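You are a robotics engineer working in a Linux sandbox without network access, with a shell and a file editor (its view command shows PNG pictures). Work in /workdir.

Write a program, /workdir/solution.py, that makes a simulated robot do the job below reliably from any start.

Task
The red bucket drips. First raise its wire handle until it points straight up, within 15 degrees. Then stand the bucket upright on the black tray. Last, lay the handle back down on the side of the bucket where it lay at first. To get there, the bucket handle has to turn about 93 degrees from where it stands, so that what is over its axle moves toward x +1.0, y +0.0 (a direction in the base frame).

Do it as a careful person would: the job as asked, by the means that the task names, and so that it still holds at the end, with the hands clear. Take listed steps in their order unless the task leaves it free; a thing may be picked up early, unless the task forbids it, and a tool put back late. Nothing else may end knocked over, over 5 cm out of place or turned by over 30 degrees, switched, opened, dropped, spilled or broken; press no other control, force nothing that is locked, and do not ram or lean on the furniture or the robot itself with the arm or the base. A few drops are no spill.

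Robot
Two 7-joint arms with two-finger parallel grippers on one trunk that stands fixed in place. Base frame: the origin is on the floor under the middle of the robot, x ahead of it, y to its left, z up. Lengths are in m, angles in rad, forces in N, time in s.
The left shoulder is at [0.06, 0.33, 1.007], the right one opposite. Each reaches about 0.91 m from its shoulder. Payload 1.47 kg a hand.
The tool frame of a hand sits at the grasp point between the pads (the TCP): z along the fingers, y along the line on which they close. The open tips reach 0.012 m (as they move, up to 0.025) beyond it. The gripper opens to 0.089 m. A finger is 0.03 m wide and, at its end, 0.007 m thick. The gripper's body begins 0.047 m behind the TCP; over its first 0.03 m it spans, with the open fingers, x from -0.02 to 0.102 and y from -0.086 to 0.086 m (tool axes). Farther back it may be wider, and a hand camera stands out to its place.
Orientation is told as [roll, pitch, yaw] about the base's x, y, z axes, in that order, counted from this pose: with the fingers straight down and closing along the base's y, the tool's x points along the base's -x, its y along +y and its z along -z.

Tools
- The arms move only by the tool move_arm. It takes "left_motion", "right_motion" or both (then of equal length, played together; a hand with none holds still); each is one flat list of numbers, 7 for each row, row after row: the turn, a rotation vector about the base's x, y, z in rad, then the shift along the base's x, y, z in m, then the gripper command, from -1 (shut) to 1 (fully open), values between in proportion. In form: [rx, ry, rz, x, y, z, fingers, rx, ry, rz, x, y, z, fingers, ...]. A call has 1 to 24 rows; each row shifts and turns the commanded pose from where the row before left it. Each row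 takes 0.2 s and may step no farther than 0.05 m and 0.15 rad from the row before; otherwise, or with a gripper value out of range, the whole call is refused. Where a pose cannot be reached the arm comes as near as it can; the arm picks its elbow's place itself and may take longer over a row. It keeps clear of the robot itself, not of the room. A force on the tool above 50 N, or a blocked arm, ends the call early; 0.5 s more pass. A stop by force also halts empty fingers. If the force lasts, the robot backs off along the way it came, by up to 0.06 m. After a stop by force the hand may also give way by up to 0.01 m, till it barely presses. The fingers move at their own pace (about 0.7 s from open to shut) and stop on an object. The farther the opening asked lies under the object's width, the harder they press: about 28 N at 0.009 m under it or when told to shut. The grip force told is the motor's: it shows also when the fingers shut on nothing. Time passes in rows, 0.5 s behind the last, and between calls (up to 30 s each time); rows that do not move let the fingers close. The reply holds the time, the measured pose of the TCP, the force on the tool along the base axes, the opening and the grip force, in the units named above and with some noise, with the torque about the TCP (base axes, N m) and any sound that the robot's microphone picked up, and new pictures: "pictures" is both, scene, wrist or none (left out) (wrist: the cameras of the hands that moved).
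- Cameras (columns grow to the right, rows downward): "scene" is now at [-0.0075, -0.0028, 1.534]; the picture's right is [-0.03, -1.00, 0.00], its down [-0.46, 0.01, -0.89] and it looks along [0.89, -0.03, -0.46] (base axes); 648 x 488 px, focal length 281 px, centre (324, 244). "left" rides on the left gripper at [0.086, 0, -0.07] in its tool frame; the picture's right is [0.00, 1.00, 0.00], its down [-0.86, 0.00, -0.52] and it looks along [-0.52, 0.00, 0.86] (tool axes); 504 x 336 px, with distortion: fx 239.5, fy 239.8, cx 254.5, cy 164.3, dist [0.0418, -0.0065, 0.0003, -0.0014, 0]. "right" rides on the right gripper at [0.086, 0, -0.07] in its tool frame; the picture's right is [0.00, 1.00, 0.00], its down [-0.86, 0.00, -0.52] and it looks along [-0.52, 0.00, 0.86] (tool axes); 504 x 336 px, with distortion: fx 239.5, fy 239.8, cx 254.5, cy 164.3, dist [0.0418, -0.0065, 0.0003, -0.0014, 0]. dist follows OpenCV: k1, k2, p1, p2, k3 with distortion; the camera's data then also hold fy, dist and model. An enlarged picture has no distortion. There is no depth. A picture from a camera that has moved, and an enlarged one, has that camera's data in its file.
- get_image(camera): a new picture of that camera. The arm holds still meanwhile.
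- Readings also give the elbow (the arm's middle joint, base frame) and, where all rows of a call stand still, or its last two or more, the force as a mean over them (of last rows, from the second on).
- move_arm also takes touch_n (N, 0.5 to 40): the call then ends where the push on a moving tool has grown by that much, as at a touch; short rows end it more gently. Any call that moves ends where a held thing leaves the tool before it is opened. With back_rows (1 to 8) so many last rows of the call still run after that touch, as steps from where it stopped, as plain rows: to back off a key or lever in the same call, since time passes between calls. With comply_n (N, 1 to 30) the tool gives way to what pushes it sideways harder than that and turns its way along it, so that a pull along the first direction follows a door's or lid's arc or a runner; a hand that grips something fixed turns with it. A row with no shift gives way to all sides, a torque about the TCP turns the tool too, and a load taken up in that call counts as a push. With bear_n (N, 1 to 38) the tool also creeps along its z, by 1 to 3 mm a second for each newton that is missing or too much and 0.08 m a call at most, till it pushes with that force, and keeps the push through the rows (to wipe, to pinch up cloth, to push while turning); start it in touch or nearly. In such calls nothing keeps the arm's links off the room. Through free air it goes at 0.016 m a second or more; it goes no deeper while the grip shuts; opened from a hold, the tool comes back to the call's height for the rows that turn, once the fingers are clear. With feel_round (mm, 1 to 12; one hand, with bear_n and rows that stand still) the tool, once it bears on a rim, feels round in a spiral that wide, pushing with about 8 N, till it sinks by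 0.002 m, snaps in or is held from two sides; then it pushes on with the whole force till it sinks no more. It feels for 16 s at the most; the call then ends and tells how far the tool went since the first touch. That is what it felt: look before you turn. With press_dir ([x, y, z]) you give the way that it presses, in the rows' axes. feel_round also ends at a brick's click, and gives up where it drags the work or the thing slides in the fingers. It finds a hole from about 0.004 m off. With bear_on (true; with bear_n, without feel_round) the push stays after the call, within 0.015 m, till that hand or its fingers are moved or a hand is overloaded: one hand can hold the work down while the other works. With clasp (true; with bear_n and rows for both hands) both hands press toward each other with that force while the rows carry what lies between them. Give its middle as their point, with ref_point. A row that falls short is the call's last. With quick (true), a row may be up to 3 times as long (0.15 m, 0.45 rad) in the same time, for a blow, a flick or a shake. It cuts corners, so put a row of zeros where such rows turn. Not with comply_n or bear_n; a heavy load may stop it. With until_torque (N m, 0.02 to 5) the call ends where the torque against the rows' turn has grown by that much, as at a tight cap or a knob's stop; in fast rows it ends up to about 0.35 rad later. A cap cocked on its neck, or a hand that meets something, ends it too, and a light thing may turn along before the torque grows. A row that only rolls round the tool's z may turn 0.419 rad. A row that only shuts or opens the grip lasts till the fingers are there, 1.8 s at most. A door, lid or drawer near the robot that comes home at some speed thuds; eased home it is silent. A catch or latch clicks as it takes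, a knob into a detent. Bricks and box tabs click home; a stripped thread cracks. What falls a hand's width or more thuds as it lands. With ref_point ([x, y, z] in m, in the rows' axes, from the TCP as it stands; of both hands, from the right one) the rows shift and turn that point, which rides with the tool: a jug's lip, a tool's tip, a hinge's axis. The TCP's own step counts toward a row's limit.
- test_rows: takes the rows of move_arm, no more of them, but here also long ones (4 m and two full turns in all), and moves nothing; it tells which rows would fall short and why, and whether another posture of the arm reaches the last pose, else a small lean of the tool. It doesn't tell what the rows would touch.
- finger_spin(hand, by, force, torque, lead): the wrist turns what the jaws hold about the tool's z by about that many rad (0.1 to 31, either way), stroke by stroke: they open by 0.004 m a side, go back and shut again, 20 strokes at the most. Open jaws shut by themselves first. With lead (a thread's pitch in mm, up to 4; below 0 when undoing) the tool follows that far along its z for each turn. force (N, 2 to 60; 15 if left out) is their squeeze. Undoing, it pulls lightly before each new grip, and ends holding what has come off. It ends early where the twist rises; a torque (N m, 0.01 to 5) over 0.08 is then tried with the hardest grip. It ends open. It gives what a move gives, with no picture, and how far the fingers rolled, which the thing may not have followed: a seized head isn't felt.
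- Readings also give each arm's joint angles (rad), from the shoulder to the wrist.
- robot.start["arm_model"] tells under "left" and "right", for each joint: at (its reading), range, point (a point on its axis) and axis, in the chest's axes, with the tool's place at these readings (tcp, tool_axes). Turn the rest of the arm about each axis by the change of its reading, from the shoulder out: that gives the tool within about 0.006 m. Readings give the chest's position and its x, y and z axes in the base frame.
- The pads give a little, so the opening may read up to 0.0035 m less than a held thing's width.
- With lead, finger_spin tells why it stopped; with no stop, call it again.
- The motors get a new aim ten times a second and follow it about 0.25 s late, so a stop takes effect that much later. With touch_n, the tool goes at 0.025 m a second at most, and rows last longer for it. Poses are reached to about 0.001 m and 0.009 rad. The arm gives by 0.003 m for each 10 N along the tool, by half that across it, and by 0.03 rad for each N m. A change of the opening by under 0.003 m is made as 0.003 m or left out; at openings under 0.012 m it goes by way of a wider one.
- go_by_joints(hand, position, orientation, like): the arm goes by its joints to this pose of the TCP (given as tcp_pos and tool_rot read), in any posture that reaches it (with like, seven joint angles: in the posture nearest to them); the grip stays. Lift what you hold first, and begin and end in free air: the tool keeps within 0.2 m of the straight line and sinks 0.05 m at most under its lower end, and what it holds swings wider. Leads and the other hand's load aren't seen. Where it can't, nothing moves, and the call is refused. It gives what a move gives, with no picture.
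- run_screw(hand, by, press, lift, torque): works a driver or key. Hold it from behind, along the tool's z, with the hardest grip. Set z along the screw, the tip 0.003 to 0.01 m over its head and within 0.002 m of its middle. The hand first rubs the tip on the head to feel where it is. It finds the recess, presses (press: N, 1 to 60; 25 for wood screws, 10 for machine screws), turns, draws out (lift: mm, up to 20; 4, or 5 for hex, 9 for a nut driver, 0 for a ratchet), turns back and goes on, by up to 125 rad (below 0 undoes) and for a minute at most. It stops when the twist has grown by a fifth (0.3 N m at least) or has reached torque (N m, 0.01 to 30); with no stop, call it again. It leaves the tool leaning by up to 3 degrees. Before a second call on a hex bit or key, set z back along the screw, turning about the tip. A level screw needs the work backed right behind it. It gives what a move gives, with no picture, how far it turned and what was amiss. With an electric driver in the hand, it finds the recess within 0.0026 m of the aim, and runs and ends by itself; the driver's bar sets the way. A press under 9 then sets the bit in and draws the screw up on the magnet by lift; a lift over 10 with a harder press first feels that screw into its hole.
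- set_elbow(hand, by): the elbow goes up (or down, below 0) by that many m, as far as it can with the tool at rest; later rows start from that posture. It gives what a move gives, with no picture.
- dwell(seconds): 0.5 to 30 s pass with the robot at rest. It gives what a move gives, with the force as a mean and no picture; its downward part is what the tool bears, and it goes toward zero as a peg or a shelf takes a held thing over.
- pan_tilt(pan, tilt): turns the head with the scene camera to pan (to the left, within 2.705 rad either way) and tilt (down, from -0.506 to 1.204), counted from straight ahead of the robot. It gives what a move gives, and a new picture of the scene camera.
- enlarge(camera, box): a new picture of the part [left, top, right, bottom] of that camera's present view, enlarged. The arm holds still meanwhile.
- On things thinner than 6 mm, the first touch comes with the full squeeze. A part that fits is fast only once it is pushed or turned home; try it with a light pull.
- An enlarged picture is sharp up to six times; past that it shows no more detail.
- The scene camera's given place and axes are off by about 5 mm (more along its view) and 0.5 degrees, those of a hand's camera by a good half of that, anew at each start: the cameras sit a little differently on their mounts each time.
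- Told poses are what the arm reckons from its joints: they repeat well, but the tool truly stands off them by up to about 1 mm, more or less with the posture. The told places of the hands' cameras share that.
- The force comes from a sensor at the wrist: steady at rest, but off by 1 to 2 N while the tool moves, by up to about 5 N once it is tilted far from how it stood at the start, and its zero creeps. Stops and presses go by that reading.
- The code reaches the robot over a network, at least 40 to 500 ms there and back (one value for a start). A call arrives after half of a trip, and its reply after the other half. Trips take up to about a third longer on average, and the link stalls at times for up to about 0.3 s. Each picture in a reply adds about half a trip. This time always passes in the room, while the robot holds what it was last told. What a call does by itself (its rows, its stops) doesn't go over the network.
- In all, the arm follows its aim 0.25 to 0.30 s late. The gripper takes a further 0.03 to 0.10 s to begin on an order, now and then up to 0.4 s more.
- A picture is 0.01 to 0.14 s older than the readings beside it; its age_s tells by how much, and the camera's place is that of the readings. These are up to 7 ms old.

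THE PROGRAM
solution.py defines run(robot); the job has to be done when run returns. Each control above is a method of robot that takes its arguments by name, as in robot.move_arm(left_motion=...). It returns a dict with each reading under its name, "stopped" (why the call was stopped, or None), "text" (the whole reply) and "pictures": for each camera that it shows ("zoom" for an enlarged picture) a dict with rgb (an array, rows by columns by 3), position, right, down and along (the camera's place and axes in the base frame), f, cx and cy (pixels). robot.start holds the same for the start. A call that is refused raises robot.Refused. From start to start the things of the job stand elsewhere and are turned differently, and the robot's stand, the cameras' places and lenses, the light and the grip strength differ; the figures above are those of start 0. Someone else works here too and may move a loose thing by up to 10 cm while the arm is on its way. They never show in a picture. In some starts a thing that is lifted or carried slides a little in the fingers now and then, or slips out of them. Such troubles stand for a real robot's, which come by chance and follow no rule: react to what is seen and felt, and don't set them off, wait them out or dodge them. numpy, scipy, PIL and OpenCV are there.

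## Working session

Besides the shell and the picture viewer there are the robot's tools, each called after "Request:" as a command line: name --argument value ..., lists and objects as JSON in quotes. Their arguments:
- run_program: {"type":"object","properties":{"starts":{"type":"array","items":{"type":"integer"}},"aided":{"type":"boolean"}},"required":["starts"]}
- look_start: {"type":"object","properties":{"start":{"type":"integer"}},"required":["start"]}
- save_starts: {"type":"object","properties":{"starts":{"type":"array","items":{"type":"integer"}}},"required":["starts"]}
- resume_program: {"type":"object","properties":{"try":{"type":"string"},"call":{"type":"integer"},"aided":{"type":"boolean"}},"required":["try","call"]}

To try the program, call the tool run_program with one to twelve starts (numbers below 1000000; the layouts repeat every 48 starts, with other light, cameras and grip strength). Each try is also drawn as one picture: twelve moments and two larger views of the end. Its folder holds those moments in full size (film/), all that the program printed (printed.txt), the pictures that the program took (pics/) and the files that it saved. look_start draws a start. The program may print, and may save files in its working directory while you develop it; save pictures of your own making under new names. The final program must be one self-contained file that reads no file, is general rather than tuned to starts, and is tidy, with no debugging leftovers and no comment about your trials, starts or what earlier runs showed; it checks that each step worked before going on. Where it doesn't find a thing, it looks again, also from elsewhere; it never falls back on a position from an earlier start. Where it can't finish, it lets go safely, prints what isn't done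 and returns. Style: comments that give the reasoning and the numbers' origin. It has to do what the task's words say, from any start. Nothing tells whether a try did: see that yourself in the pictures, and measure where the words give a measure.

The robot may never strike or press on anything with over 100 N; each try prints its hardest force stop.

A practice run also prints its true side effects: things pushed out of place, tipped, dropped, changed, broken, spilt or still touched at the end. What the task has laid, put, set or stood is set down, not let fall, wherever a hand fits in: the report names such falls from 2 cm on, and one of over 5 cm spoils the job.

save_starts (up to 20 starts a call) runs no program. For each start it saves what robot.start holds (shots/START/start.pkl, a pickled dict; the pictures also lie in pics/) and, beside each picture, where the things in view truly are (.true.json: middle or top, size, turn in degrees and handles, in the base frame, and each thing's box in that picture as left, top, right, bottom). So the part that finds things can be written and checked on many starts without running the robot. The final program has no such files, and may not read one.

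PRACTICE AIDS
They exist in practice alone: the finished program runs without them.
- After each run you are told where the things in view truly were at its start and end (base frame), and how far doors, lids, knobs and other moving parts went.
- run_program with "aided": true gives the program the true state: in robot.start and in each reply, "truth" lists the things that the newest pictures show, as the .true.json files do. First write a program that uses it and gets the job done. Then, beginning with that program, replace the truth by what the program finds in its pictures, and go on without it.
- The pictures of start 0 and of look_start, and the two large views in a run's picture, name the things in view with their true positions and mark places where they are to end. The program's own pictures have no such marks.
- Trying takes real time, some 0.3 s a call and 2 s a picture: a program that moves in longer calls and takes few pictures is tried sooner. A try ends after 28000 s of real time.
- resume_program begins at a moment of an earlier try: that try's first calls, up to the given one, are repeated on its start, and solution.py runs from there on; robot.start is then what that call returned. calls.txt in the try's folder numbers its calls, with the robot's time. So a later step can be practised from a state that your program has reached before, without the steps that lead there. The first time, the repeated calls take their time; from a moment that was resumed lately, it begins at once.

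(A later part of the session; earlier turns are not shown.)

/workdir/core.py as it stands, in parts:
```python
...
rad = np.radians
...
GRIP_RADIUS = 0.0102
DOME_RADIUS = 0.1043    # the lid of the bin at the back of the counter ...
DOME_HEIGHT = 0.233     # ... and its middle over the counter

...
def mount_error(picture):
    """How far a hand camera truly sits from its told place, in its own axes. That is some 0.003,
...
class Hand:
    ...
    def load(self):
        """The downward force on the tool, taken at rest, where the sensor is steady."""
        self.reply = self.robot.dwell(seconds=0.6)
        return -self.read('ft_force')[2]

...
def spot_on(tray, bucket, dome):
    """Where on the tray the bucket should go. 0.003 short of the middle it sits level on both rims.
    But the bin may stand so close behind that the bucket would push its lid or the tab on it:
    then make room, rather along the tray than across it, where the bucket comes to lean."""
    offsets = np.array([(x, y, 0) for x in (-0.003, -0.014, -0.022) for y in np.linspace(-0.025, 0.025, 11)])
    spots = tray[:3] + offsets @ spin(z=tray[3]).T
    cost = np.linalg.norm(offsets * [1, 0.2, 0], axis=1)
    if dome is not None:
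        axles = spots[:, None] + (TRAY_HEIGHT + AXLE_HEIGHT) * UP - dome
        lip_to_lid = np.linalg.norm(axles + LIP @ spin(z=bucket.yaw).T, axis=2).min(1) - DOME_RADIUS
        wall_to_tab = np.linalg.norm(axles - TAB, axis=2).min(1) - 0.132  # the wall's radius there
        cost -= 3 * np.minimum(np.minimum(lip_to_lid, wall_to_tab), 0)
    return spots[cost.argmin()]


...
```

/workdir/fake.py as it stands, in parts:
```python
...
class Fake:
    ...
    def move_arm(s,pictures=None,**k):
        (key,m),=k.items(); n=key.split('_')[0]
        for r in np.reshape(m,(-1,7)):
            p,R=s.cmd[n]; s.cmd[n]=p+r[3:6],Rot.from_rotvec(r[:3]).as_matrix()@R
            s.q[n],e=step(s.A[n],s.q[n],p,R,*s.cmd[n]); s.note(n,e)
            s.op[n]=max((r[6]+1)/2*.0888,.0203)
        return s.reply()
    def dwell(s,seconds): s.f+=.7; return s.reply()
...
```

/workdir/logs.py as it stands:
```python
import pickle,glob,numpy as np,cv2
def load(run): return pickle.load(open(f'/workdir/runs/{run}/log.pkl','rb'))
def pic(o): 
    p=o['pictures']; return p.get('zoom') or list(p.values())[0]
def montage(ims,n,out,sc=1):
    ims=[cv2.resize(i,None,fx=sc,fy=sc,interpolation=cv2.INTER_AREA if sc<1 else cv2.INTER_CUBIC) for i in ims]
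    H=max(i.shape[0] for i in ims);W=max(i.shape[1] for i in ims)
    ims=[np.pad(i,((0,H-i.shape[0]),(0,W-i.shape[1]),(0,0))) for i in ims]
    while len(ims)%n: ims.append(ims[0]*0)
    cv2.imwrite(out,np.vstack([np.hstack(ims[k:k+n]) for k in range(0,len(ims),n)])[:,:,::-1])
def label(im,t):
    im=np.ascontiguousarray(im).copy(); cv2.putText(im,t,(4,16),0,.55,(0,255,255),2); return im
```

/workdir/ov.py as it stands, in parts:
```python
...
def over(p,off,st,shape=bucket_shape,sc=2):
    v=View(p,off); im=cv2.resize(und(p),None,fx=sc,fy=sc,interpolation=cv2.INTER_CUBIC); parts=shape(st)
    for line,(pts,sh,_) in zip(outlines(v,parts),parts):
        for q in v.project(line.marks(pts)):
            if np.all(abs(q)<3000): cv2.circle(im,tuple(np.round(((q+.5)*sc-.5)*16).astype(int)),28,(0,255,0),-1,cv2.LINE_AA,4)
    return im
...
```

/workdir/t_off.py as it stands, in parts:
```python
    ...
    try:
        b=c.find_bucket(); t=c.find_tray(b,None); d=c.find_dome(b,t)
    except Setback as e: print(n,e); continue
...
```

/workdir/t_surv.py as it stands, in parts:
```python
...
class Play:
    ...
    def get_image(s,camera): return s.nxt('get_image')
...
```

```bash
cd /workdir && sed -i 's/^DOME_RADIUS = 0.1043    #/DOME_RADIUS = 0.105     #/; s/^DOME_HEIGHT = 0.233 /DOME_HEIGHT = 0.231 /' core.py && python3 t_surv.py | grep dome | sed 's/m[01]\.[0-9]* yaw.*dome/dome/'; sed -i 's/b=c.find_bucket(); t=c.find_tray(b,None)/b=c.find_bucket(0); t=c.find_tray(b,0,None)/' t_off.py; python3 t_off.py | tail -5 | cut -c1-600; grep -n "find_\|DOME_Z" fake.py | head
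```

```text
018_start109 10 dome rel [-6.2 -0.4] spot [-3.  0.]
018_start119 10 dome rel [-6.1 -0.6] spot [-3. -5.]
018_start133 10 dome rel [-4.3 -2.3] spot [ -3. -15.]
018_start139 10 dome rel [-7.1 -0.3] spot [-22.  -0.]
018_start143 10 dome rel [-7.3  1.6] spot [-3. -0.]
018_start164 10 dome rel [-6.8 -0.4] spot [-22. -20.]
018_start96 20 dome rel [-11.9   2.6] spot [ -3. -10.]
018_start98 10 dome rel [-5.6 -3.9] spot [-14. -10.]
50 [ -3. -20.] 247.0; 51 [-14.   0.] 246.0; 54 [-14.   0.] 248.0; 
[  4.6  -0.3  -0.4   0.3  -0.2   0.2   0.1   5.3   2.7  -0.7   0.1   3.7   4.4 261.1   0.7]
[ 6.   5.4  4.3  0.3  0.4  0.2  0.   6.3  6.   4.3  0.7  7.9  6.8 19.1  0. ]
[ -7.4 -11.4  -7.   -0.5  -1.2  -0.3  -0.   -8.8  -8.6  -7.2  -1.3 -12.8  -8.4 231.5   0.6]
[ 15.7  13.6  12.    1.    1.    0.6   0.2  17.4  21.6  11.3   1.5  24.3  24.2 317.1   0.8]
```

```bash
cd /workdir && sed -i 's/for x in (-0.003, -0.014, -0.022) for y/for x in (-0.003, -0.022) for y/' core.py && python3 t_surv.py | grep dome | sed 's/m[01]\.[0-9]* yaw.*dome/dome/'; python3 fake.py | cut -c1-200 | head -8; cat core.py wrap.py > solution.py
```

```text
018_start109 10 dome rel [-6.2 -0.4] spot [-3.  0.]
018_start119 10 dome rel [-6.1 -0.6] spot [-3. -5.]
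018_start133 10 dome rel [-4.3 -2.3] spot [ -3. -15.]
018_start139 10 dome rel [-7.1 -0.3] spot [-22.  -0.]
018_start143 10 dome rel [-7.3  1.6] spot [-3. -0.]
018_start164 10 dome rel [-6.8 -0.4] spot [-22. -20.]
018_start96 20 dome rel [-11.9   2.6] spot [ -3. -10.]
018_start98 10 dome rel [-5.6 -3.9] spot [ -3. -25.]
10                                      raise r sv0.097 lim0.00q3 e  0 dq0.18 elx 0.15 q1end-1.35 | carry l sv0.117 lim0.19q3 e  0 dq0.53 elx 0.29 q1end-1.58 | lay l sv0.100 lim0.04q3 e  0 dq0.17 elx 
20                                      raise r sv0.090 lim0.17q3 e  0 dq0.17 elx 0.10 q1end-1.56 | carry l sv0.085 lim0.20q3 e  0 dq0.31 elx 0.24 q1end-1.90 | lay l sv0.096 lim0.22q3 e  0 dq0.19 elx 
36                                      raise r sv0.089 lim0.20q3 e  0 dq0.17 elx 0.10 q1end-1.64 | carry l sv0.052 lim0.21q3 e  0 dq0.22 elx 0.21 q1end-1.91 | lay l sv0.083 lim0.21q3 e  0 dq0.16 elx 
17                                      raise r sv0.094 lim0.19q3 e  0 dq0.15 elx 0.11 q1end-1.61 | carry l sv0.111 lim0.20q3 e  0 dq0.51 elx 0.27 q1end-1.70 | lay l sv0.093 lim0.13q3 e  0 dq0.17 elx 
37                                      raise r sv0.092 lim0.16q3 e  0 dq0.17 elx 0.12 q1end-1.46 | carry l sv0.093 lim0.20q3 e  0 dq0.29 elx 0.26 q1end-1.79 | lay l sv0.088 lim0.16q3 e  0 dq0.17 elx 
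47                                      raise r sv0.096 lim0.16q3 e  0 dq0.17 elx 0.10 q1end-1.58 | carry l sv0.093 lim0.20q3 e  0 dq0.37 elx 0.24 q1end-1.75 | lay l sv0.105 lim0.16q3 e  0 dq0.17 elx 
14                                      raise r sv0.068 lim0.18q3 e  0 dq0.18 elx 0.10 q1end-1.55 | carry l sv0.086 lim0.20q3 e  0 dq0.21 elx 0.23 q1end-1.82 | lay l sv0.094 lim0.16q3 e  0 dq0.19 elx 
26                                      raise r sv0.063 lim0.20q3 e  0 dq0.18 elx 0.11 q1end-1.62 | carry l sv0.076 lim0.21q3 e  0 dq0.14 elx 0.33 q1end-1.97 | lay l sv0.106 lim0.21q3 e  0 dq0.18 elx 
```

Request:
run_program --starts '[1001,1002,1003,1004,1005,1006,1011,1012]'

```text
start 1001: the program ran to its end; ended at 130 s after 98 calls; force stops 0; side effects: none; picture: runs/019_start1001/film.png
truly, at the start (base frame, m): bucket handle middle [0.547, -0.2, 1.186], turned to 93.0 degrees (shut 93.0, open -93.0); bucket middle [0.68, -0.2, 1.08], turned -90.0 degrees; serving tray middle [0.677, 0.177, 0.955], turned -83.0 degrees; igniter button middle [0.545, -0.362, 0.887], slid to -0.0 (shut 0.0, open 0.004); flowered tea towel loop middle [0.551, 0.47, 0.868], turned -90.0 degrees
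truly, at the end (base frame, m): bucket handle middle [0.547, 0.152, 1.2], turned to 93.0 degrees (shut 93.0, open -93.0); bucket middle [0.68, 0.151, 1.094], turned -90.0 degrees; serving tray middle [0.677, 0.177, 0.955], turned -83.0 degrees
truly, parts that move: bucket handle turns from 93 (shut) to -93 (open) degrees: 93 at the start, 0.6 to 93 on the way, 93 at the end; igniter button slides from 0 (shut) to 4 (open) mm: -0 at the start, -0 to -0 on the way, -0 at the end; fifth wall cupboard door turns from 0 (shut) to 100 (open) degrees: 0 at the start, 0 to 0 on the way, 0 at the end; right counter drawer slides from 0 (shut) to 328 (open) mm: 0 at the start, 0 to 0 on the way, 0 at the end; salt box lid turns from 0 (shut) to 85 (open) degrees: -0 at the start, -0 to -0 on the way, -0 at the end; counter bin lid turns from 0 (shut) to 80 (open) degrees: -0 at the start, -0 to -0 on the way, -0 at the end; fourth wall cupboard door turns from 0 (shut) to 100 (open) degrees: 0 at the start, 0 to 0 on the way, 0 at the end; left counter drawer slides from 0 (shut) to 328 (open) mm: 0 at the start, 0 to 0 on the way, 0 at the end
The handle is at 93 degrees; the bucket leans by 0 and is off the tray.
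The handle is at 3 degrees; the bucket leans by 1 and is off the tray.
The handle is at -3 degrees; the bucket leans by 0 and is on the tray.
The handle is at 93 degrees; the bucket leans by 0 and is on the tray.
Done.

start 1002: the program ran to its end; ended at 149 s after 97 calls; force stops 0; side effects: none; picture: runs/019_start1002/film.png
truly, at the start (base frame, m): bucket handle middle [0.547, -0.2, 1.186], turned to 93.0 degrees (shut 93.0, open -93.0); bucket middle [0.68, -0.2, 1.08], turned -90.0 degrees; serving tray middle [0.646, 0.204, 0.955], turned -86.0 degrees; igniter button middle [0.545, -0.362, 0.887], slid to -0.0 (shut 0.0, open 0.004); flowered tea towel loop middle [0.551, 0.47, 0.868], turned -90.0 degrees
truly, at the end (base frame, m): bucket handle middle [0.509, 0.205, 1.2], turned to 93.0 degrees (shut 93.0, open -93.0); bucket middle [0.641, 0.205, 1.094], turned -90.0 degrees; serving tray middle [0.646, 0.204, 0.955], turned -86.0 degrees
truly, parts that move: bucket handle turns from 93 (shut) to -93 (open) degrees: 93 at the start, 0.4 to 93 on the way, 93 at the end; igniter button slides from 0 (shut) to 4 (open) mm: -0 at the start, -0 to -0 on the way, -0 at the end; fifth wall cupboard door turns from 0 (shut) to 100 (open) degrees: 0 at the start, 0 to 0 on the way, 0 at the end; right counter drawer slides from 0 (shut) to 328 (open) mm: 0 at the start, 0 to 0 on the way, 0 at the end; salt box lid turns from 0 (shut) to 85 (open) degrees: -0 at the start, -0 to -0 on the way, -0 at the end; counter bin lid turns from 0 (shut) to 80 (open) degrees: -0 at the start, -0 to -0 on the way, -0 at the end; fourth wall cupboard door turns from 0 (shut) to 100 (open) degrees: 0 at the start, 0 to 0 on the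 way, 0 at the end
The handle is at 93 degrees; the bucket leans by 0 and is off the tray.
The handle is at 2 degrees; the bucket leans by 1 and is off the tray.
The handle is at -1 degrees; the bucket leans by 0 and is on the tray.
The handle is at 93 degrees; the bucket leans by 0 and is on the tray.
Done.

start 1003: the program ran to its end; ended at 135 s after 105 calls; force stops 0; side effects: none; picture: runs/019_start1003/film.png
truly, at the start (base frame, m): bucket handle middle [0.547, -0.15, 1.186], turned to 93.0 degrees (shut 93.0, open -93.0); bucket middle [0.68, -0.15, 1.08], turned -90.0 degrees; serving tray middle [0.668, 0.279, 0.955], turned -88.0 degrees; igniter button middle [0.545, -0.312, 0.887], slid to -0.0 (shut 0.0, open 0.004)
truly, at the end (base frame, m): bucket handle middle [0.519, 0.283, 1.203], turned to 93.0 degrees (shut 93.0, open -93.0); bucket middle [0.645, 0.282, 1.09], turned -90.0 degrees; serving tray middle [0.668, 0.279, 0.955], turned -88.0 degrees
truly, parts that move: bucket handle turns from 93 (shut) to -93 (open) degrees: 93 at the start, -2.4 to 93 on the way, 93 at the end; igniter button slides from 0 (shut) to 4 (open) mm: -0 at the start, -0 to -0 on the way, -0 at the end; fifth wall cupboard door turns from 0 (shut) to 100 (open) degrees: 0 at the start, 0 to 0 on the way, 0 at the end; right counter drawer slides from 0 (shut) to 328 (open) mm: 0 at the start, 0 to 0 on the way, 0 at the end; salt box lid turns from 0 (shut) to 85 (open) degrees: -0 at the start, -0 to -0 on the way, -0 at the end; counter bin lid turns from 0 (shut) to 80 (open) degrees: -0 at the start, -0 to -0 on the way, -0 at the end; fourth wall cupboard door turns from 0 (shut) to 100 (open) degrees: 0 at the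 start, 0 to 0 on the way, 0 at the end; spray bottle trigger turns from 0 (shut) to 20 (open) degrees: -0 at the start, -0 to -0 on the way, -0 at the end
The handle is at 93 degrees; the bucket leans by 1 and is off the tray.
The handle is at 2 degrees; the bucket leans by 1 and is off the tray.
The handle is at 3 degrees; the bucket leans by 3 and is on the tray.
The handle is at 93 degrees; the bucket leans by 4 and is on the tray.
Done.

start 1004: the program ran to its end; ended at 114 s after 96 calls; force stops 0; side effects: none; picture: runs/019_start1004/film.png
truly, at the start (base frame, m): bucket handle middle [0.547, -0.15, 1.186], turned to 93.0 degrees (shut 93.0, open -93.0); bucket middle [0.68, -0.15, 1.08], turned -90.0 degrees; serving tray middle [0.661, 0.157, 0.955], turned -87.0 degrees; igniter button middle [0.545, -0.312, 0.887], slid to -0.0 (shut 0.0, open 0.004)
truly, at the end (base frame, m): bucket handle middle [0.791, 0.158, 1.2], turned to -93.0 degrees (shut 93.0, open -93.0); bucket middle [0.659, 0.159, 1.094], turned -90.0 degrees; serving tray middle [0.661, 0.157, 0.955], turned -87.0 degrees
truly, parts that move: bucket handle turns from 93 (shut) to -93 (open) degrees: 93 at the start, -93 to 93 on the way, -93 at the end; igniter button slides from 0 (shut) to 4 (open) mm: -0 at the start, -0 to -0 on the way, -0 at the end; fifth wall cupboard door turns from 0 (shut) to 100 (open) degrees: 0 at the start, 0 to 0 on the way, 0 at the end; right counter drawer slides from 0 (shut) to 328 (open) mm: 0 at the start, 0 to 0 on the way, 0 at the end; salt box lid turns from 0 (shut) to 85 (open) degrees: -0 at the start, -0 to -0 on the way, -0 at the end; counter bin lid turns from 0 (shut) to 80 (open) degrees: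 -0 at the start, -0 to -0 on the way, -0 at the end; fourth wall cupboard door turns from 0 (shut) to 100 (open) degrees: 0 at the start, 0 to 0 on the way, 0 at the end
The handle is at 93 degrees; the bucket leans by 0 and is off the tray.
The handle is at 2 degrees; the bucket leans by 1 and is off the tray.
Setback: the handle's white grip is not in sight.
Not done: stand the bucket on the tray, lay the handle down.

start 1005: the program ran to its end; ended at 157 s after 100 calls; force stops 0; side effects: none; picture: runs/019_start1005/film.png
truly, at the start (base frame, m): bucket handle middle [0.497, -0.15, 1.186], turned to 93.0 degrees (shut 93.0, open -93.0); bucket middle [0.63, -0.15, 1.08], turned -90.0 degrees; serving tray middle [0.627, 0.227, 0.955], turned 97.0 degrees; igniter button middle [0.495, -0.312, 0.887], slid to -0.0 (shut 0.0, open 0.004); flowered tea towel loop middle [0.501, 0.52, 0.868], turned -90.0 degrees; bicycle tea towel middle [0.644, -0.49, 0.961], its own corners [[0.487, -0.312, 0.869], [0.487, -0.669, 0.867], [0.853, -0.665, 0.977], [0.855, -0.309, 0.977]], 85% lying open; butter dish middle [0.675, -0.465, 0.989], turned -65.0 degrees
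truly, at the end (base frame, m): bucket handle middle [0.497, 0.202, 1.2], turned to 93.0 degrees (shut 93.0, open -93.0); bucket middle [0.629, 0.201, 1.094], turned -90.0 degrees; serving tray middle [0.627, 0.227, 0.955], turned 97.0 degrees; fourth wall cupboard door middle [0.725, 0.295, 1.592], turned to 0.0 degrees (shut 0.0, open 100.0)
truly, parts that move: bucket handle turns from 93 (shut) to -93 (open) degrees: 93 at the start, 1.7 to 93 on the way, 93 at the end; igniter button slides from 0 (shut) to 4 (open) mm: -0 at the start, -0 to -0 on the way, -0 at the end; fourth wall cupboard door turns from 0 (shut) to 100 (open) degrees: 0 at the start, 0 to 0 on the way, 0 at the end; fifth wall cupboard door turns from 0 (shut) to 100 (open) degrees: 0 at the start, 0 to 0 on the way, 0 at the end; right counter drawer slides from 0 (shut) to 328 (open) mm: 0 at the start, 0 to 0 on the way, 0 at the end; salt box lid turns from 0 (shut) to 85 (open) degrees: -0 at the start, -0 to -0 on the way, -0 at the end; counter bin lid turns from 0 (shut) to 80 (open) degrees: -0 at the start, -0 to -0 on the way, -0 at the end; left counter drawer slides from 0 (shut) to 328 (open) mm: 0 at the start, 0 to 0 on the way, 0 at the end
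The handle is at 93 degrees; the bucket leans by 0 and is off the tray.
The handle is at 4 degrees; the bucket leans by 1 and is off the tray.
The handle is at 0 degrees; the bucket leans by 0 and is on the tray.
The handle is at 93 degrees; the bucket leans by 0 and is on the tray.
Done.

start 1006: the program ran to its end; ended at 141 s after 105 calls; force stops 0; side effects: none; picture: runs/019_start1006/film.png
truly, at the start (base frame, m): bucket handle middle [0.497, -0.2, 1.186], turned to 93.0 degrees (shut 93.0, open -93.0); bucket middle [0.63, -0.2, 1.08], turned -90.0 degrees; serving tray middle [0.618, 0.216, 0.955], turned -82.0 degrees; igniter button middle [0.495, -0.362, 0.887], slid to -0.0 (shut 0.0, open 0.004); flowered tea towel loop middle [0.501, 0.47, 0.868], turned -90.0 degrees
truly, at the end (base frame, m): bucket handle middle [0.468, 0.21, 1.204], turned to 93.0 degrees (shut 93.0, open -93.0); bucket middle [0.594, 0.21, 1.09], turned -89.0 degrees; serving tray middle [0.618, 0.216, 0.955], turned -82.0 degrees; fourth wall cupboard door middle [0.725, 0.245, 1.592], turned to 0.0 degrees (shut 0.0, open 100.0); third wall cupboard door middle [0.726, 0.634, 1.591], turned to 0.0 degrees (shut 0.0, open 100.0)
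truly, parts that move: bucket handle turns from 93 (shut) to -93 (open) degrees: 93 at the start, 1.8 to 93 on the way, 93 at the end; igniter button slides from 0 (shut) to 4 (open) mm: -0 at the start, -0 to -0 on the way, -0 at the end; fourth wall cupboard door turns from 0 (shut) to 100 (open) degrees: 0 at the start, 0 to 0 on the way, 0 at the end; fifth wall cupboard door turns from 0 (shut) to 100 (open) degrees: 0 at the start, 0 to 0 on the way, 0 at the end; right counter drawer slides from 0 (shut) to 328 (open) mm: 0 at the start, 0 to 0 on the way, 0 at the end; salt box lid turns from 0 (shut) to 85 (open) degrees: -0 at the start, -0 to -0 on the way, -0 at the end; counter bin lid turns from 0 (shut) to 80 (open) degrees: -0 at the start, -0 to -0 on the way, -0 at the end; spray bottle trigger turns from 0 (shut) to 20 (open) degrees: -0 at the start, -0 to -0 on the way, -0 at the end
The handle is at 93 degrees; the bucket leans by 0 and is off the tray.
The handle is at 2 degrees; the bucket leans by 1 and is off the tray.
The handle is at 7 degrees; the bucket leans by 3 and is on the tray.
The handle is at 93 degrees; the bucket leans by 4 and is on the tray.
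Done.

start 1011: the program ran to its end; ended at 168 s after 111 calls; force stops 0; side effects: none; picture: runs/019_start1011/film.png
truly, at the start (base frame, m): bucket handle middle [0.497, -0.2, 1.186], turned to 93.0 degrees (shut 93.0, open -93.0); bucket middle [0.63, -0.2, 1.08], turned -90.0 degrees; serving tray middle [0.614, 0.232, 0.955], turned -95.0 degrees; igniter button middle [0.495, -0.362, 0.887], slid to -0.0 (shut 0.0, open 0.004); flowered tea towel loop middle [0.501, 0.47, 0.868], turned -90.0 degrees
truly, at the end (base frame, m): bucket handle middle [0.475, 0.209, 1.188], turned to 93.0 degrees (shut 93.0, open -93.0); bucket middle [0.613, 0.207, 1.09], turned -90.0 degrees; serving tray middle [0.614, 0.232, 0.955], turned -96.0 degrees; fourth wall cupboard door middle [0.725, 0.245, 1.592], turned to 0.0 degrees (shut 0.0, open 100.0)
truly, parts that move: bucket handle turns from 93 (shut) to -93 (open) degrees: 93 at the start, -5.4 to 93 on the way, 93 at the end; igniter button slides from 0 (shut) to 4 (open) mm: -0 at the start, -0 to -0 on the way, -0 at the end; fourth wall cupboard door turns from 0 (shut) to 100 (open) degrees: 0 at the start, 0 to 0 on the way, 0 at the end; fifth wall cupboard door turns from 0 (shut) to 100 (open) degrees: 0 at the start, 0 to 0 on the way, 0 at the end; right counter drawer slides from 0 (shut) to 328 (open) mm: 0 at the start, 0 to 0 on the way, 0 at the end; salt box lid turns from 0 (shut) to 85 (open) degrees: -0 at the start, -0 to -0 on the way, -0 at the end; counter bin lid turns from 0 (shut) to 80 (open) degrees: -0 at the start, -0 to -0 on the way, -0 at the end; spray bottle trigger turns from 0 (shut) to 20 (open) degrees: -0 at the start, -0 to -0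 on the way, -0 at the end
The handle is at 93 degrees; the bucket leans by 0 and is off the tray.
The handle is at 3 degrees; the bucket leans by 0 and is off the tray.
The handle is at -6 degrees; the bucket leans by 3 and is on the tray.
The handle is at 93 degrees; the bucket leans by 3 and is on the tray.
Done.

start 1012: the program ran to its end; ended at 154 s after 102 calls; force stops 0; side effects: none; picture: runs/019_start1012/film.png
truly, at the start (base frame, m): bucket handle middle [0.547, -0.1, 1.186], turned to 93.0 degrees (shut 93.0, open -93.0); bucket middle [0.68, -0.1, 1.08], turned -90.0 degrees; serving tray middle [0.66, 0.257, 0.955], turned 101.0 degrees
truly, at the end (base frame, m): bucket handle middle [0.528, 0.256, 1.2], turned to 93.0 degrees (shut 93.0, open -93.0); bucket middle [0.661, 0.256, 1.094], turned -90.0 degrees; serving tray middle [0.66, 0.257, 0.955], turned 101.0 degrees; fourth wall cupboard door middle [0.775, 0.345, 1.592], turned to 0.0 degrees (shut 0.0, open 100.0)
truly, parts that move: bucket handle turns from 93 (shut) to -93 (open) degrees: 93 at the start, 0.4 to 93 on the way, 93 at the end; fourth wall cupboard door turns from 0 (shut) to 100 (open) degrees: 0 at the start, 0 to 0 on the way, 0 at the end; fifth wall cupboard door turns from 0 (shut) to 100 (open) degrees: 0 at the start, 0 to 0 on the way, 0 at the end; right counter drawer slides from 0 (shut) to 328 (open) mm: 0 at the start, 0 to 0 on the way, 0 at the end; igniter button slides from 0 (shut) to 4 (open) mm: -0 at the start, -0 to -0 on the way, -0 at the end; salt box lid turns from 0 (shut) to 85 (open) degrees: -0 at the start, -0 to -0 on the way, -0 at the end; counter bin lid turns from 0 (shut) to 80 (open)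 degrees: -0 at the start, -0 to -0 on the way, -0 at the end; left counter drawer slides from 0 (shut) to 328 (open) mm: 0 at the start, 0 to 0 on the way, 0 at the end
The handle is at 93 degrees; the bucket leans by 1 and is off the tray.
The handle is at 1 degrees; the bucket leans by 1 and is off the tray.
The handle is at -1 degrees; the bucket leans by 1 and is on the tray.
The handle is at 93 degrees; the bucket leans by 1 and is on the tray.
Done.
```

```bash
cd /workdir && sed -n '/carry/,$p' runs/019_start1004/trace.txt | sed 's/ q \[.*//' | cut -c1-200 | head -42; echo; sed -n '/carry/,$p' runs/019_start1011/trace.txt | sed 's/ q \[.*//' | cut -c1-200 | sed -n 3,48p | grep -v "set_down move"
```

```text
#37 56.4 carry move l tcp [ 604.1 -107.6 1341.3] F [ 0.9 -0.8  1.3] op 50.0
#38 57.5 carry set_ l tcp [ 602.9 -108.9 1340.8] F [ 0.7 -1.2  1.1] op 50.0
   fit#39 carry/look bucket_shape [ 680.2 -150.7 1194.7    2.6   -0.3    0.5    1.3] m [0.85, 0.95, 0.0]
#40 59.7 carry move l tcp [ 674.2 -147.5 1341. ] F [ 0.3 -1.3  0.9] op 50.0
#41 61.0 carry move l tcp [ 674.  -146.7 1339.8] F [ 0.3 -1.4  1.1] op 20.0
#42 62.6 carry move l tcp [ 674.6 -146.9 1363.6] F [ 0.6 -1.2 -3.1] op 20.0
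   fit#43 carry/look bucket_shape [ 681.4 -150.9 1219.9    1.4   -0.4    0.6    1.3] m [0.9, 0.93, 0.0]
#44 67.3 carry move l tcp [ 615.   163.6 1363.1] F [ 0.5 -1.4 -3.1] op 20.0
   fit#47 carry/way_to_tray/find_body body_shape [ 614.8  161.8 1226.8    0.     0.2    0.3    0. ] m [0.81, 0.93]
   fit#49 carry/way_to_tray/find_tray tray_shape [650.4 159.7 958.6   3.1] m [1.0]
#50 71.0 carry move l tcp [ 648.4  162.  1363.3] F [ 0.6 -1.  -3.3] op 20.0
   fit#53 carry/way_to_tray/find_body body_shape [ 644.3  158.6 1226.9    0.     0.3   -0.1    0. ] m [0.94, 0.93]
   fit#55 carry/way_to_tray/find_tray tray_shape [651.4 159.6 958.5   2.7] m [1.0]
#56 73.8 carry move l tcp [ 652.1  162.  1363.4] F [ 0.6 -1.3 -3.6] op 20.0
#57 74.9 carry/set_down dwel l tcp [ 652.3  162.9 1363.6] F [ 0.7 -1.  -3.2] op 20.0
#58 75.9 carry/set_down move l tcp [ 652.6  163.1 1358.3] F [ 0.8 -1.  -3.2] op 20.0
#59 77.1 carry/set_down dwel l tcp [ 652.5  162.8 1358.5] F [ 0.5 -1.  -3.3] op 20.0
#60 77.8 carry/set_down move l tcp [ 652.7  163.1 1356.6] F [ 0.3 -0.9 -3. ] op 20.0
#61 79.0 carry/set_down dwel l tcp [ 652.6  163.  1356.8] F [ 0.4 -0.9 -2.9] op 20.0
#62 79.8 carry/set_down move l tcp [ 652.6  163.  1355.6] F [ 0.7 -0.7 -3.1] op 20.0
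#63 81.0 carry/set_down dwel l tcp [ 652.6  162.7 1355.6] F [ 0.5 -0.9 -3.1] op 20.0
#64 81.7 carry/set_down move l tcp [ 652.6  162.8 1353.6] F [ 0.6 -1.1 -3.1] op 20.0
#65 82.9 carry/set_down dwel l tcp [ 652.6  162.8 1353.7] F [ 0.6 -1.1 -3. ] op 20.0
#66 83.7 carry/set_down move l tcp [ 652.3  162.7 1352.8] F [ 0.6 -0.8 -3.2] op 20.0
#67 84.8 carry/set_down dwel l tcp [ 652.3  162.6 1352.8] F [ 0.6 -1.1 -3.2] op 20.0
#68 85.6 carry/set_down move l tcp [ 652.   162.9 1352.1] F [ 0.6 -1.6 -0.3] op 20.0
#69 86.8 carry/set_down dwel l tcp [ 652.2  162.8 1352. ] F [ 0.8 -1.7  2.3] op 20.0
   fit#70 carry/straighten/look bucket_shape [ 659.1  158.8 1208.5    1.6   -0.3    0.4    1.5] m [0.97, 0.9, 0.0]
#71 87.7 carry/straighten move l tcp [ 651.   162.3 1352.1] F [ 0.2 -1.1  1.2] op 20.0
#72 89.5 withdraw move l tcp [ 651.3  162.3 1352.2] F [ 0.9 -1.   1. ] op 50.0
#73 90.7 withdraw/back_out move l tcp [ 620.9  181.4 1348.4] F [ 0.4 -1.   1. ] op 50.0
#74 92.5 withdraw/back_out move l tcp [ 522.4  178.2 1349.2] F [ 0.8 -1.3  0.8] op 50.0
#75 93.5 withdraw/back_out move l tcp [ 522.3  176.7 1381. ] F [ 0.3 -1.1  0.6] op 50.0
#76 95.4 withdraw/park move l tcp [ 389.9  420.9 1380.7] F [ 0.6 -1.4  0.5] op 50.0
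#77 96.5 withdraw/park set_ l tcp [ 390.1  420.8 1381. ] F [ 1.1 -1.4  0.2] op 50.0
   fit#80 survey/find_bucket/find_body body_shape [ 649.1  158.9 1216.2    0.     0.5   -0.2    0. ] m [0.87, 0.93]
   fit#80 survey/find_bucket bucket_shape [ 649.5  158.2 1217.4    2.     0.6    0.4  -11.5] m [0.5, 0.89, 0.95]
   fit#83 survey/find_bucket/find_body body_shape [ 651.3  155.1 1215.     0.     0.5    0.5    0. ] m [0.81, 0.93]
   fit#83 survey/find_bucket bucket_shape [ 651.1  154.9 1216.3    2.4    0.6    0.9   -1.4] m [0.41, 0.94, 0.95]
   fit#86 survey/find_bucket/find_body body_shape [ 651.5  160.4 1219.1    0.     0.4   -0.6    0. ] m [0.79, 0.93]
   fit#86 survey/find_bucket bucket_shape [ 651.8  160.3 1219.7    1.8    0.4   -0.3   -6.9] m [0.5, 0.77, 0.93]
#87 104.5 survey move l tcp [ 330.5  201.3 1421. ] F [ 0.9 -1.3  2.1] op 50.0

   fit#39 carry/look bucket_shape [ 629.  -201.  1195.1    1.2    0.1    0.5    2.2] m [1.0, 0.95, 0.0]
#40 71.5 carry move l tcp [ 619.1 -199.1 1341.5] F [1.  1.2 1.3] op 50.0
#41 73.8 carry move l tcp [ 620.2 -199.2 1341.6] F [ 1.6  1.3 -2.8] op 20.4
#42 76.3 carry move l tcp [ 620.7 -199.3 1364.3] F [ 1.4  1.3 -2.9] op 20.4
   fit#43 carry/look bucket_shape [ 630.2 -201.1 1220.4    0.3    0.1    0.6    1.9] m [0.98, 1.0, 0.0]
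#44 82.4 carry move l tcp [ 553.7  173.3 1364.4] F [ 1.2  1.3 -2.7] op 20.4
#45 84.1 carry move l tcp [ 554.5  243.  1364.7] F [ 1.4  1.1 -2.4] op 20.4
   fit#48 carry/way_to_tray/find_body body_shape [ 563.1  246.5 1221.3    0.1   -0.4   -0.7    0. ] m [0.9, 0.97]
   fit#50 carry/way_to_tray/find_tray tray_shape [610.9 237.  953.2  -5. ] m [1.0]
#51 90.2 carry move l tcp [ 597.   208.3 1364.5] F [ 1.2  1.3 -2.8] op 20.1
   fit#54 carry/way_to_tray/find_body body_shape [ 604.2  211.3 1221.     0.    -0.2   -0.6    0. ] m [0.84, 0.96]
   fit#56 carry/way_to_tray/find_tray tray_shape [612.6 236.8 952.7  -5.3] m [1.0]
#57 95.0 carry move l tcp [ 599.8  209.4 1364.3] F [ 1.   1.  -2.7] op 20.1
#58 96.4 carry/set_down dwel l tcp [ 599.8  209.6 1364.2] F [ 1.1  1.3 -3.1] op 20.1
#60 99.0 carry/set_down dwel l tcp [ 599.4  209.5 1359.6] F [ 0.3  1.3 -2.6] op 20.4
#62 101.4 carry/set_down dwel l tcp [ 599.9  209.5 1357.9] F [ 0.4  1.  -2.5] op 20.4
#64 103.9 carry/set_down dwel l tcp [ 599.7  209.7 1356.1] F [ 0.4  1.4 -2.7] op 20.4
#66 106.3 carry/set_down dwel l tcp [ 599.6  209.9 1354.4] F [ 0.5  1.  -2.4] op 20.4
#68 108.8 carry/set_down dwel l tcp [ 599.8  209.9 1353.7] F [ 0.8  1.1 -2.5] op 20.4
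#70 111.1 carry/set_down dwel l tcp [ 599.6  210.  1351.7] F [ 1.   1.1 -2.5] op 20.1
#72 113.8 carry/set_down dwel l tcp [ 599.4  210.  1349.9] F [ 0.7  1.  -2.9] op 20.4
#74 116.2 carry/set_down dwel l tcp [ 599.7  209.  1349.1] F [ 0.9  1.2 -2.9] op 20.4
#76 118.6 carry/set_down dwel l tcp [ 599.6  209.1 1347.6] F [ 1.2  1.5 -1. ] op 20.4
#78 121.0 carry/set_down dwel l tcp [ 599.4  209.6 1347.5] F [1.1 1.  4.3] op 20.1
   fit#79 carry/straighten/look bucket_shape [ 617.   208.4 1204.5   -0.2    0.3   -0.4    4.1] m [0.98, 0.9, 0.0]
#80 122.7 carry/straighten move l tcp [ 606.8  209.5 1347.6] F [1.7 1.1 4.7] op 20.1
#81 124.9 withdraw move l tcp [ 608.2  209.7 1347.7] F [1.2 1.1 1.5] op 50.0
#82 126.4 withdraw/back_out move l tcp [ 578.3  228.3 1345.6] F [1.9 1.2 1.5] op 50.0
#83 128.2 withdraw/back_out move l tcp [ 478.3  226.  1345.7] F [1.2 1.  1.4] op 50.0
#84 129.4 withdraw/back_out move l tcp [ 478.1  225.8 1382.6] F [1.1 1.3 1.5] op 50.0
#85 131.4 withdraw/park move l tcp [ 388.9  419.1 1381.1] F [1.2 0.6 1.5] op 50.0
#86 132.8 withdraw/park set_ l tcp [ 389.1  419.4 1381.5] F [2.  1.3 1.7] op 50.0
   fit#89 survey/find_bucket/find_body body_shape [ 607.9  213.6 1205.9    0.    -0.8   -2.3    0. ] m [0.79, 0.9]
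   fit#89 survey/find_bucket bucket_shape [ 607.   212.8 1204.1   -0.4   -0.3   -3.1   -6.4] m [0.95, 0.77, 0.89]
   fit#91 survey/find_tray tray_shape [618.8 238.7 945.9  -5.5] m [0.95]
#92 139.4 lay_handle move l tcp [ 549.7  213.9 1376.7] F [1.  0.2 2. ] op 50.0
```

View /workdir/runs/019_start1004/film.png

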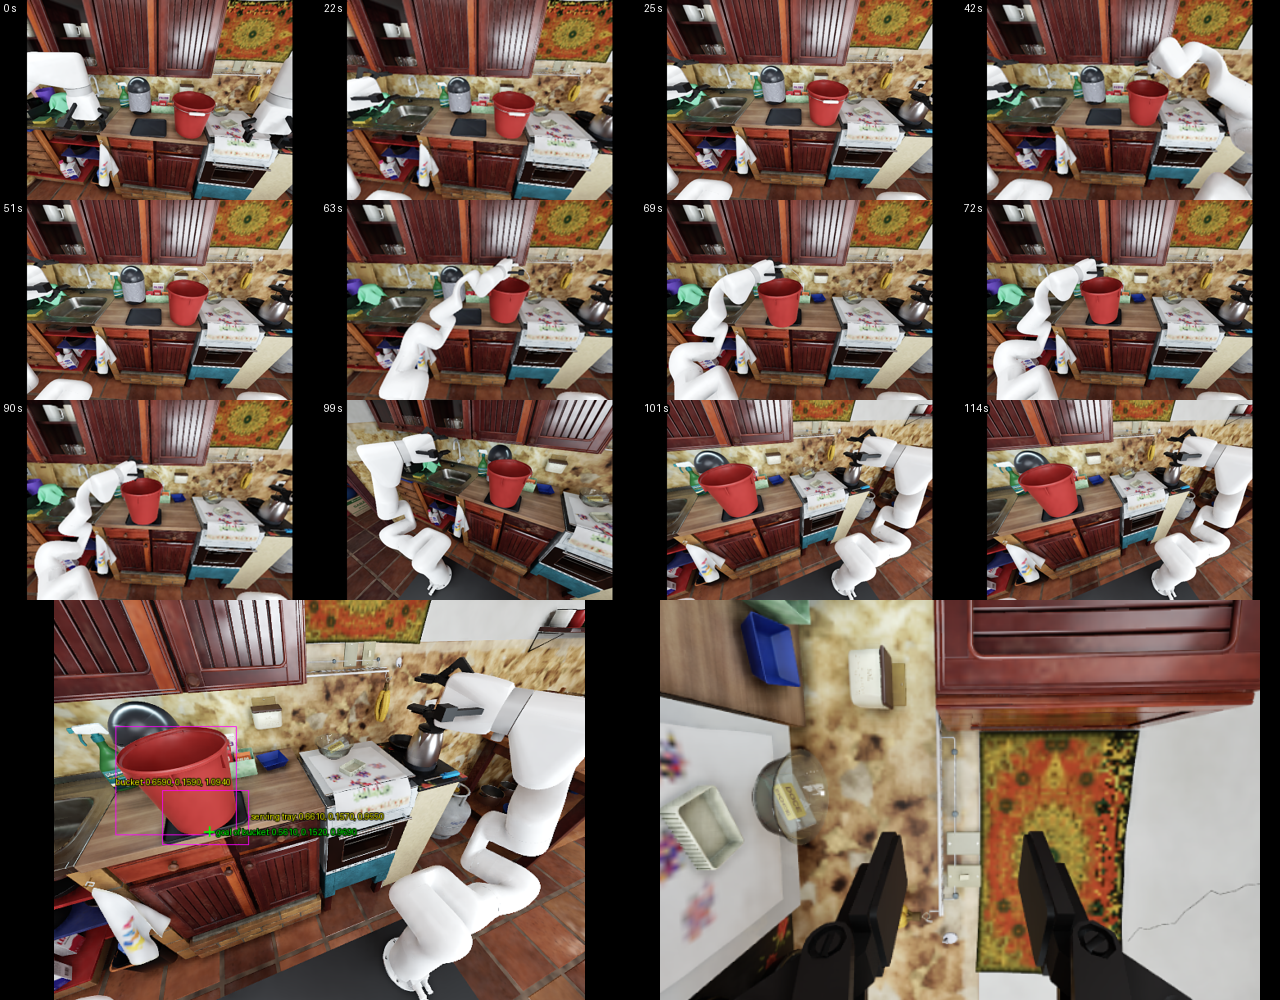

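```bash
cd /workdir && ls runs/019_start1004/film; sed -n 68,82p runs/019_start1004/calls.txt | cut -c1-260; python3 - <<'E'
from ov import *
Lg=load('019_start1004')
for k in range(68,78): 
    o=Lg[k][2]; print(k,Lg[k][1],[l for l in o['text'].split('\n') if 'sound' in l.lower() or 'heard' in l.lower()],o.get('left_tool_rot'),o.get('left_ft_torque'))
off=mount_error(Lg[0][2]['pictures']['left']); print(off)
st=np.array([.6591,.1588,1.2085,*rad([1.6,-.3,.4,1.5])])
st2=np.array([.6814,-.1509,1.2199,*rad([1.4,-.4,.6,1.3])])
montage([over(pic(Lg[43][2]),off,st2,sc=1.5),over(pic(Lg[70][2]),off,st,sc=1.5),pic(Lg[53][2])['rgb'],pic(Lg[80][2])['rgb']],2,'v/m1.png')
E
```

```text
00_0s.png
01_22s.png
02_25s.png
03_42s.png
04_51s.png
05_63s.png
06_69s.png
07_72s.png
08_90s.png
09_99s.png
10_101s.png
11_114s.png
68 85.6 s move_arm
69 86.8 s dwell
70 86.9 s get_image
71 87.7 s move_arm
72 89.5 s move_arm
73 90.7 s move_arm
74 92.5 s move_arm
75 93.5 s move_arm
76 95.4 s move_arm
77 96.5 s set_elbow
78 97.6 s pan_tilt
79 97.7 s get_image
80 97.9 s enlarge
81 99.3 s pan_tilt
82 99.4 s get_image
68 carry/set_down [] [-1.642, -0.04, 1.012] [0.04, 0.08, 0.19]
69 carry/set_down [] [-1.64, -0.038, 1.012] [0.11, 0.05, 0.12]
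70 carry/straighten/look [] None None
71 carry/straighten [] [-1.648, -0.044, 1.012] [0.18, 0.17, 0.03]
72 withdraw [] [-1.646, -0.044, 1.012] [0.07, 0.1, 0.05]
73 withdraw/back_out [] [-1.646, -0.044, 1.012] [0.08, 0.11, 0.09]
74 withdraw/back_out [] [-1.646, -0.042, 1.012] [0.05, 0.1, 0.11]
75 withdraw/back_out [] [-1.644, -0.044, 1.01] [0.04, 0.07, 0.12]
76 withdraw/park [] [-1.573, -0.004, 1.136] [0.04, 0.07, 0.14]
77 withdraw/park [] [-1.573, -0.002, 1.136] [0.01, 0.02, 0.12]
[0.00015212 0.00210024 0.00600843]
```

View /workdir/v/m1.png

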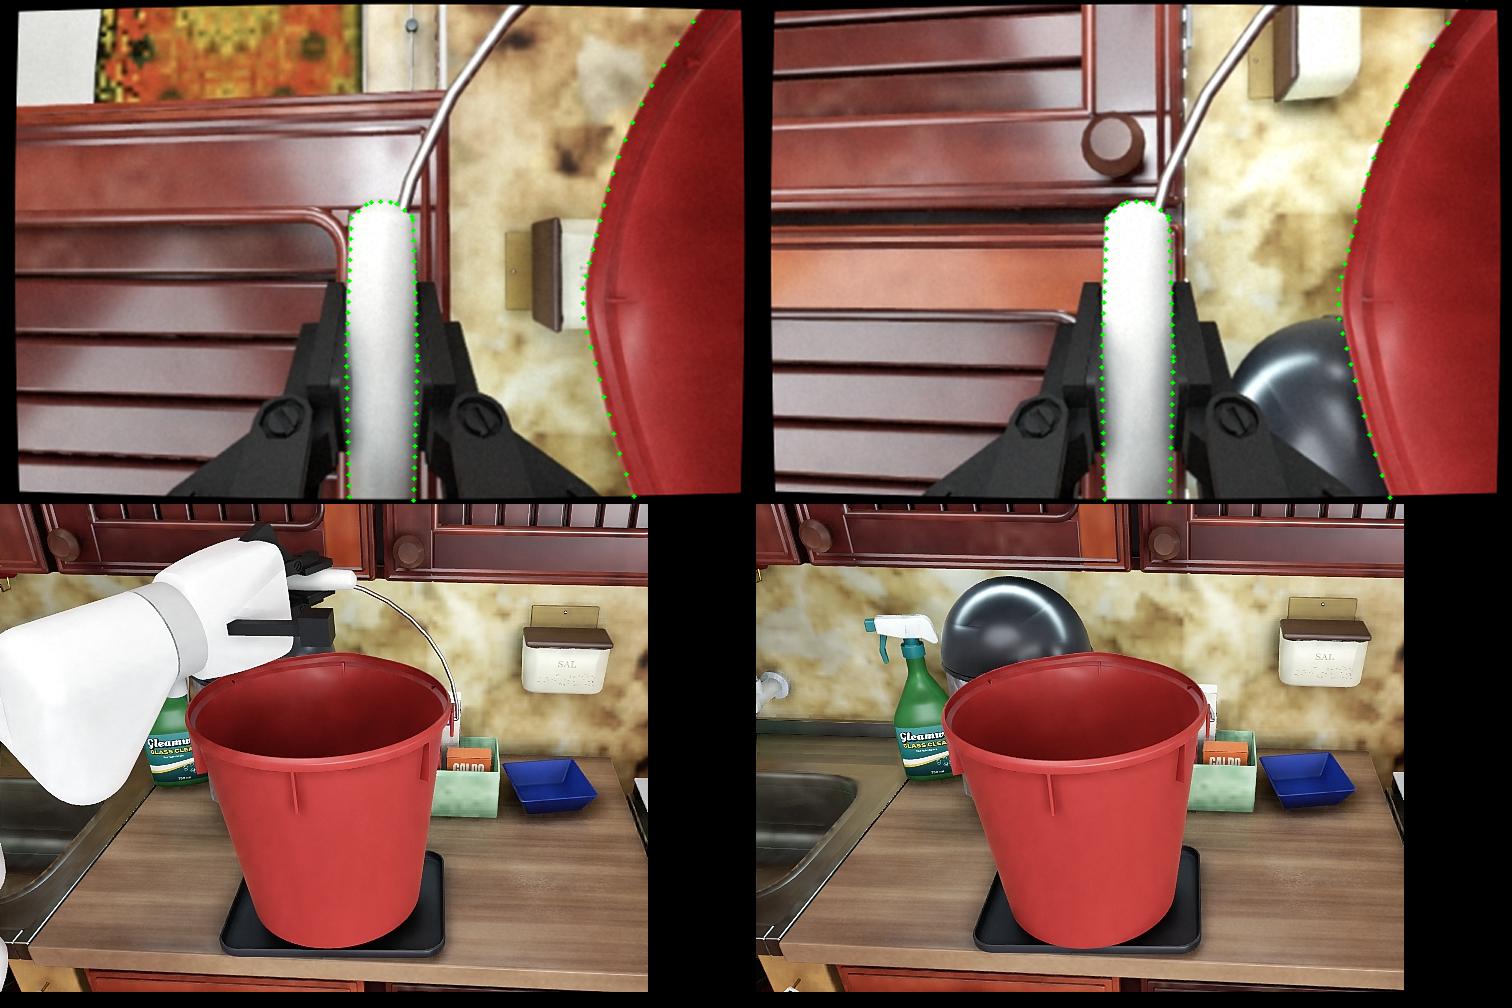

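```bash
cd /workdir && cat > solution.py <<'E'
import numpy as np
def run(robot):
    def show(tag,o):
        T={t['name']:t for t in o['truth']}
        h=T.get('bucket handle',{}); b=T.get('bucket',{})
        print(tag,round(o['time_s'],1) if 'time_s' in o else '',h.get('now'),h.get('pivot'),b.get('tilt'),o.get('left_tcp_pos'),o.get('left_opening'),o.get('left_ft_force'))
    show('start',robot.get_image(camera='left'))
    g=2*.05/.0888-1
    show('open',robot.move_arm(left_motion=[0,0,0,0,0,0,g],pictures='wrist'))
    for k in range(3):
        robot.dwell(seconds=.5); show('wait',robot.get_image(camera='left'))
    for k in range(3):
        show('back',robot.move_arm(left_motion=[0,0,0,-.01,.0063,-.0012,g],pictures='wrist'))
    for k in range(3):
        show('back2',robot.move_arm(left_motion=[0,0,0,-.02,-.0006,0,g],pictures='wrist'))
E
```

```text
(no output)
```

Request:
resume_program --try "019_start1004" --call 71 --aided true

```text
start 1004: the program ran to its end; ended at 98 s after 14 calls; force stops 0; side effects: none; picture: runs/020_start1004/film.png
truly, at the start (base frame, m): bucket handle middle [0.547, -0.15, 1.186], turned to 93.0 degrees (shut 93.0, open -93.0); bucket middle [0.68, -0.15, 1.08], turned -90.0 degrees; serving tray middle [0.661, 0.157, 0.955], turned -87.0 degrees; igniter button middle [0.545, -0.312, 0.887], slid to -0.0 (shut 0.0, open 0.004)
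truly, at the end (base frame, m): bucket middle [0.659, 0.159, 1.094], turned -90.0 degrees; serving tray middle [0.661, 0.157, 0.955], turned -87.0 degrees; counter bin lid middle [0.857, 0.295, 1.238], turned to -0.0 degrees (shut 0.0, open 80.0); fourth wall cupboard door middle [0.775, 0.295, 1.592], turned to 0.0 degrees (shut 0.0, open 100.0); fifth wall cupboard door middle [0.775, -0.079, 1.591], turned to 0.0 degrees (shut 0.0, open 100.0)
truly, parts that move: bucket handle turns from 93 (shut) to -93 (open) degrees: 93 at the start, -93 to 93 on the way, -93 at the end; igniter button slides from 0 (shut) to 4 (open) mm: -0 at the start, -0 to -0 on the way, -0 at the end; fifth wall cupboard door turns from 0 (shut) to 100 (open) degrees: 0 at the start, 0 to 0 on the way, 0 at the end; right counter drawer slides from 0 (shut) to 328 (open) mm: 0 at the start, 0 to 0 on the way, 0 at the end; salt box lid turns from 0 (shut) to 85 (open) degrees: -0 at the start, -0 to -0 on the way, -0 at the end; counter bin lid turns from 0 (shut) to 80 (open) degrees: -0 at the start, -0 to -0 on the way, -0 at the end; fourth wall cupboard door turns from 0 (shut) to 100 (open) degrees: 0 at the start, 0 to 0 on the way, 0 at the end
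start  2.0 [0.658, 0.159, 1.207] 0 None None None
open 89.8 1.6 [0.659, 0.159, 1.207] 0 [0.6515, 0.1625, 1.3521] 0.05 [0.7, -1.0, 1.2]
wait  0.9 [0.659, 0.159, 1.207] 0 None None None
wait  -0.1 [0.659, 0.159, 1.207] 0 None None None
wait  -1.5 [0.659, 0.159, 1.207] 0 None None None
back 94.1 -2.9 [0.659, 0.159, 1.207] 0 [0.6411, 0.1686, 1.3498] 0.05 [0.5, -1.2, 1.2]
back 95.1 -5.2 [0.659, 0.159, 1.207] 0 [0.6308, 0.175, 1.3479] 0.05 [0.9, -0.9, 0.8]
back 95.9 -8.0 [0.659, 0.159, 1.207] 0 [0.621, 0.1811, 1.3474] 0.05 [0.6, -1.2, 1.0]
back2 96.7 -28.1 [0.659, 0.159, 1.207] 0 [0.6014, 0.1807, 1.347] 0.05 [0.8, -1.0, 0.9]
back2 97.5 -93.0 [0.659, 0.159, 1.207] 0 [0.5807, 0.1805, 1.3469] 0.05 [0.5, -1.4, 0.6]
back2 98.3 -93.0 [0.659, 0.159, 1.207] 0 [0.5613, 0.1797, 1.3473] 0.05 [0.4, -1.1, 1.3]
```

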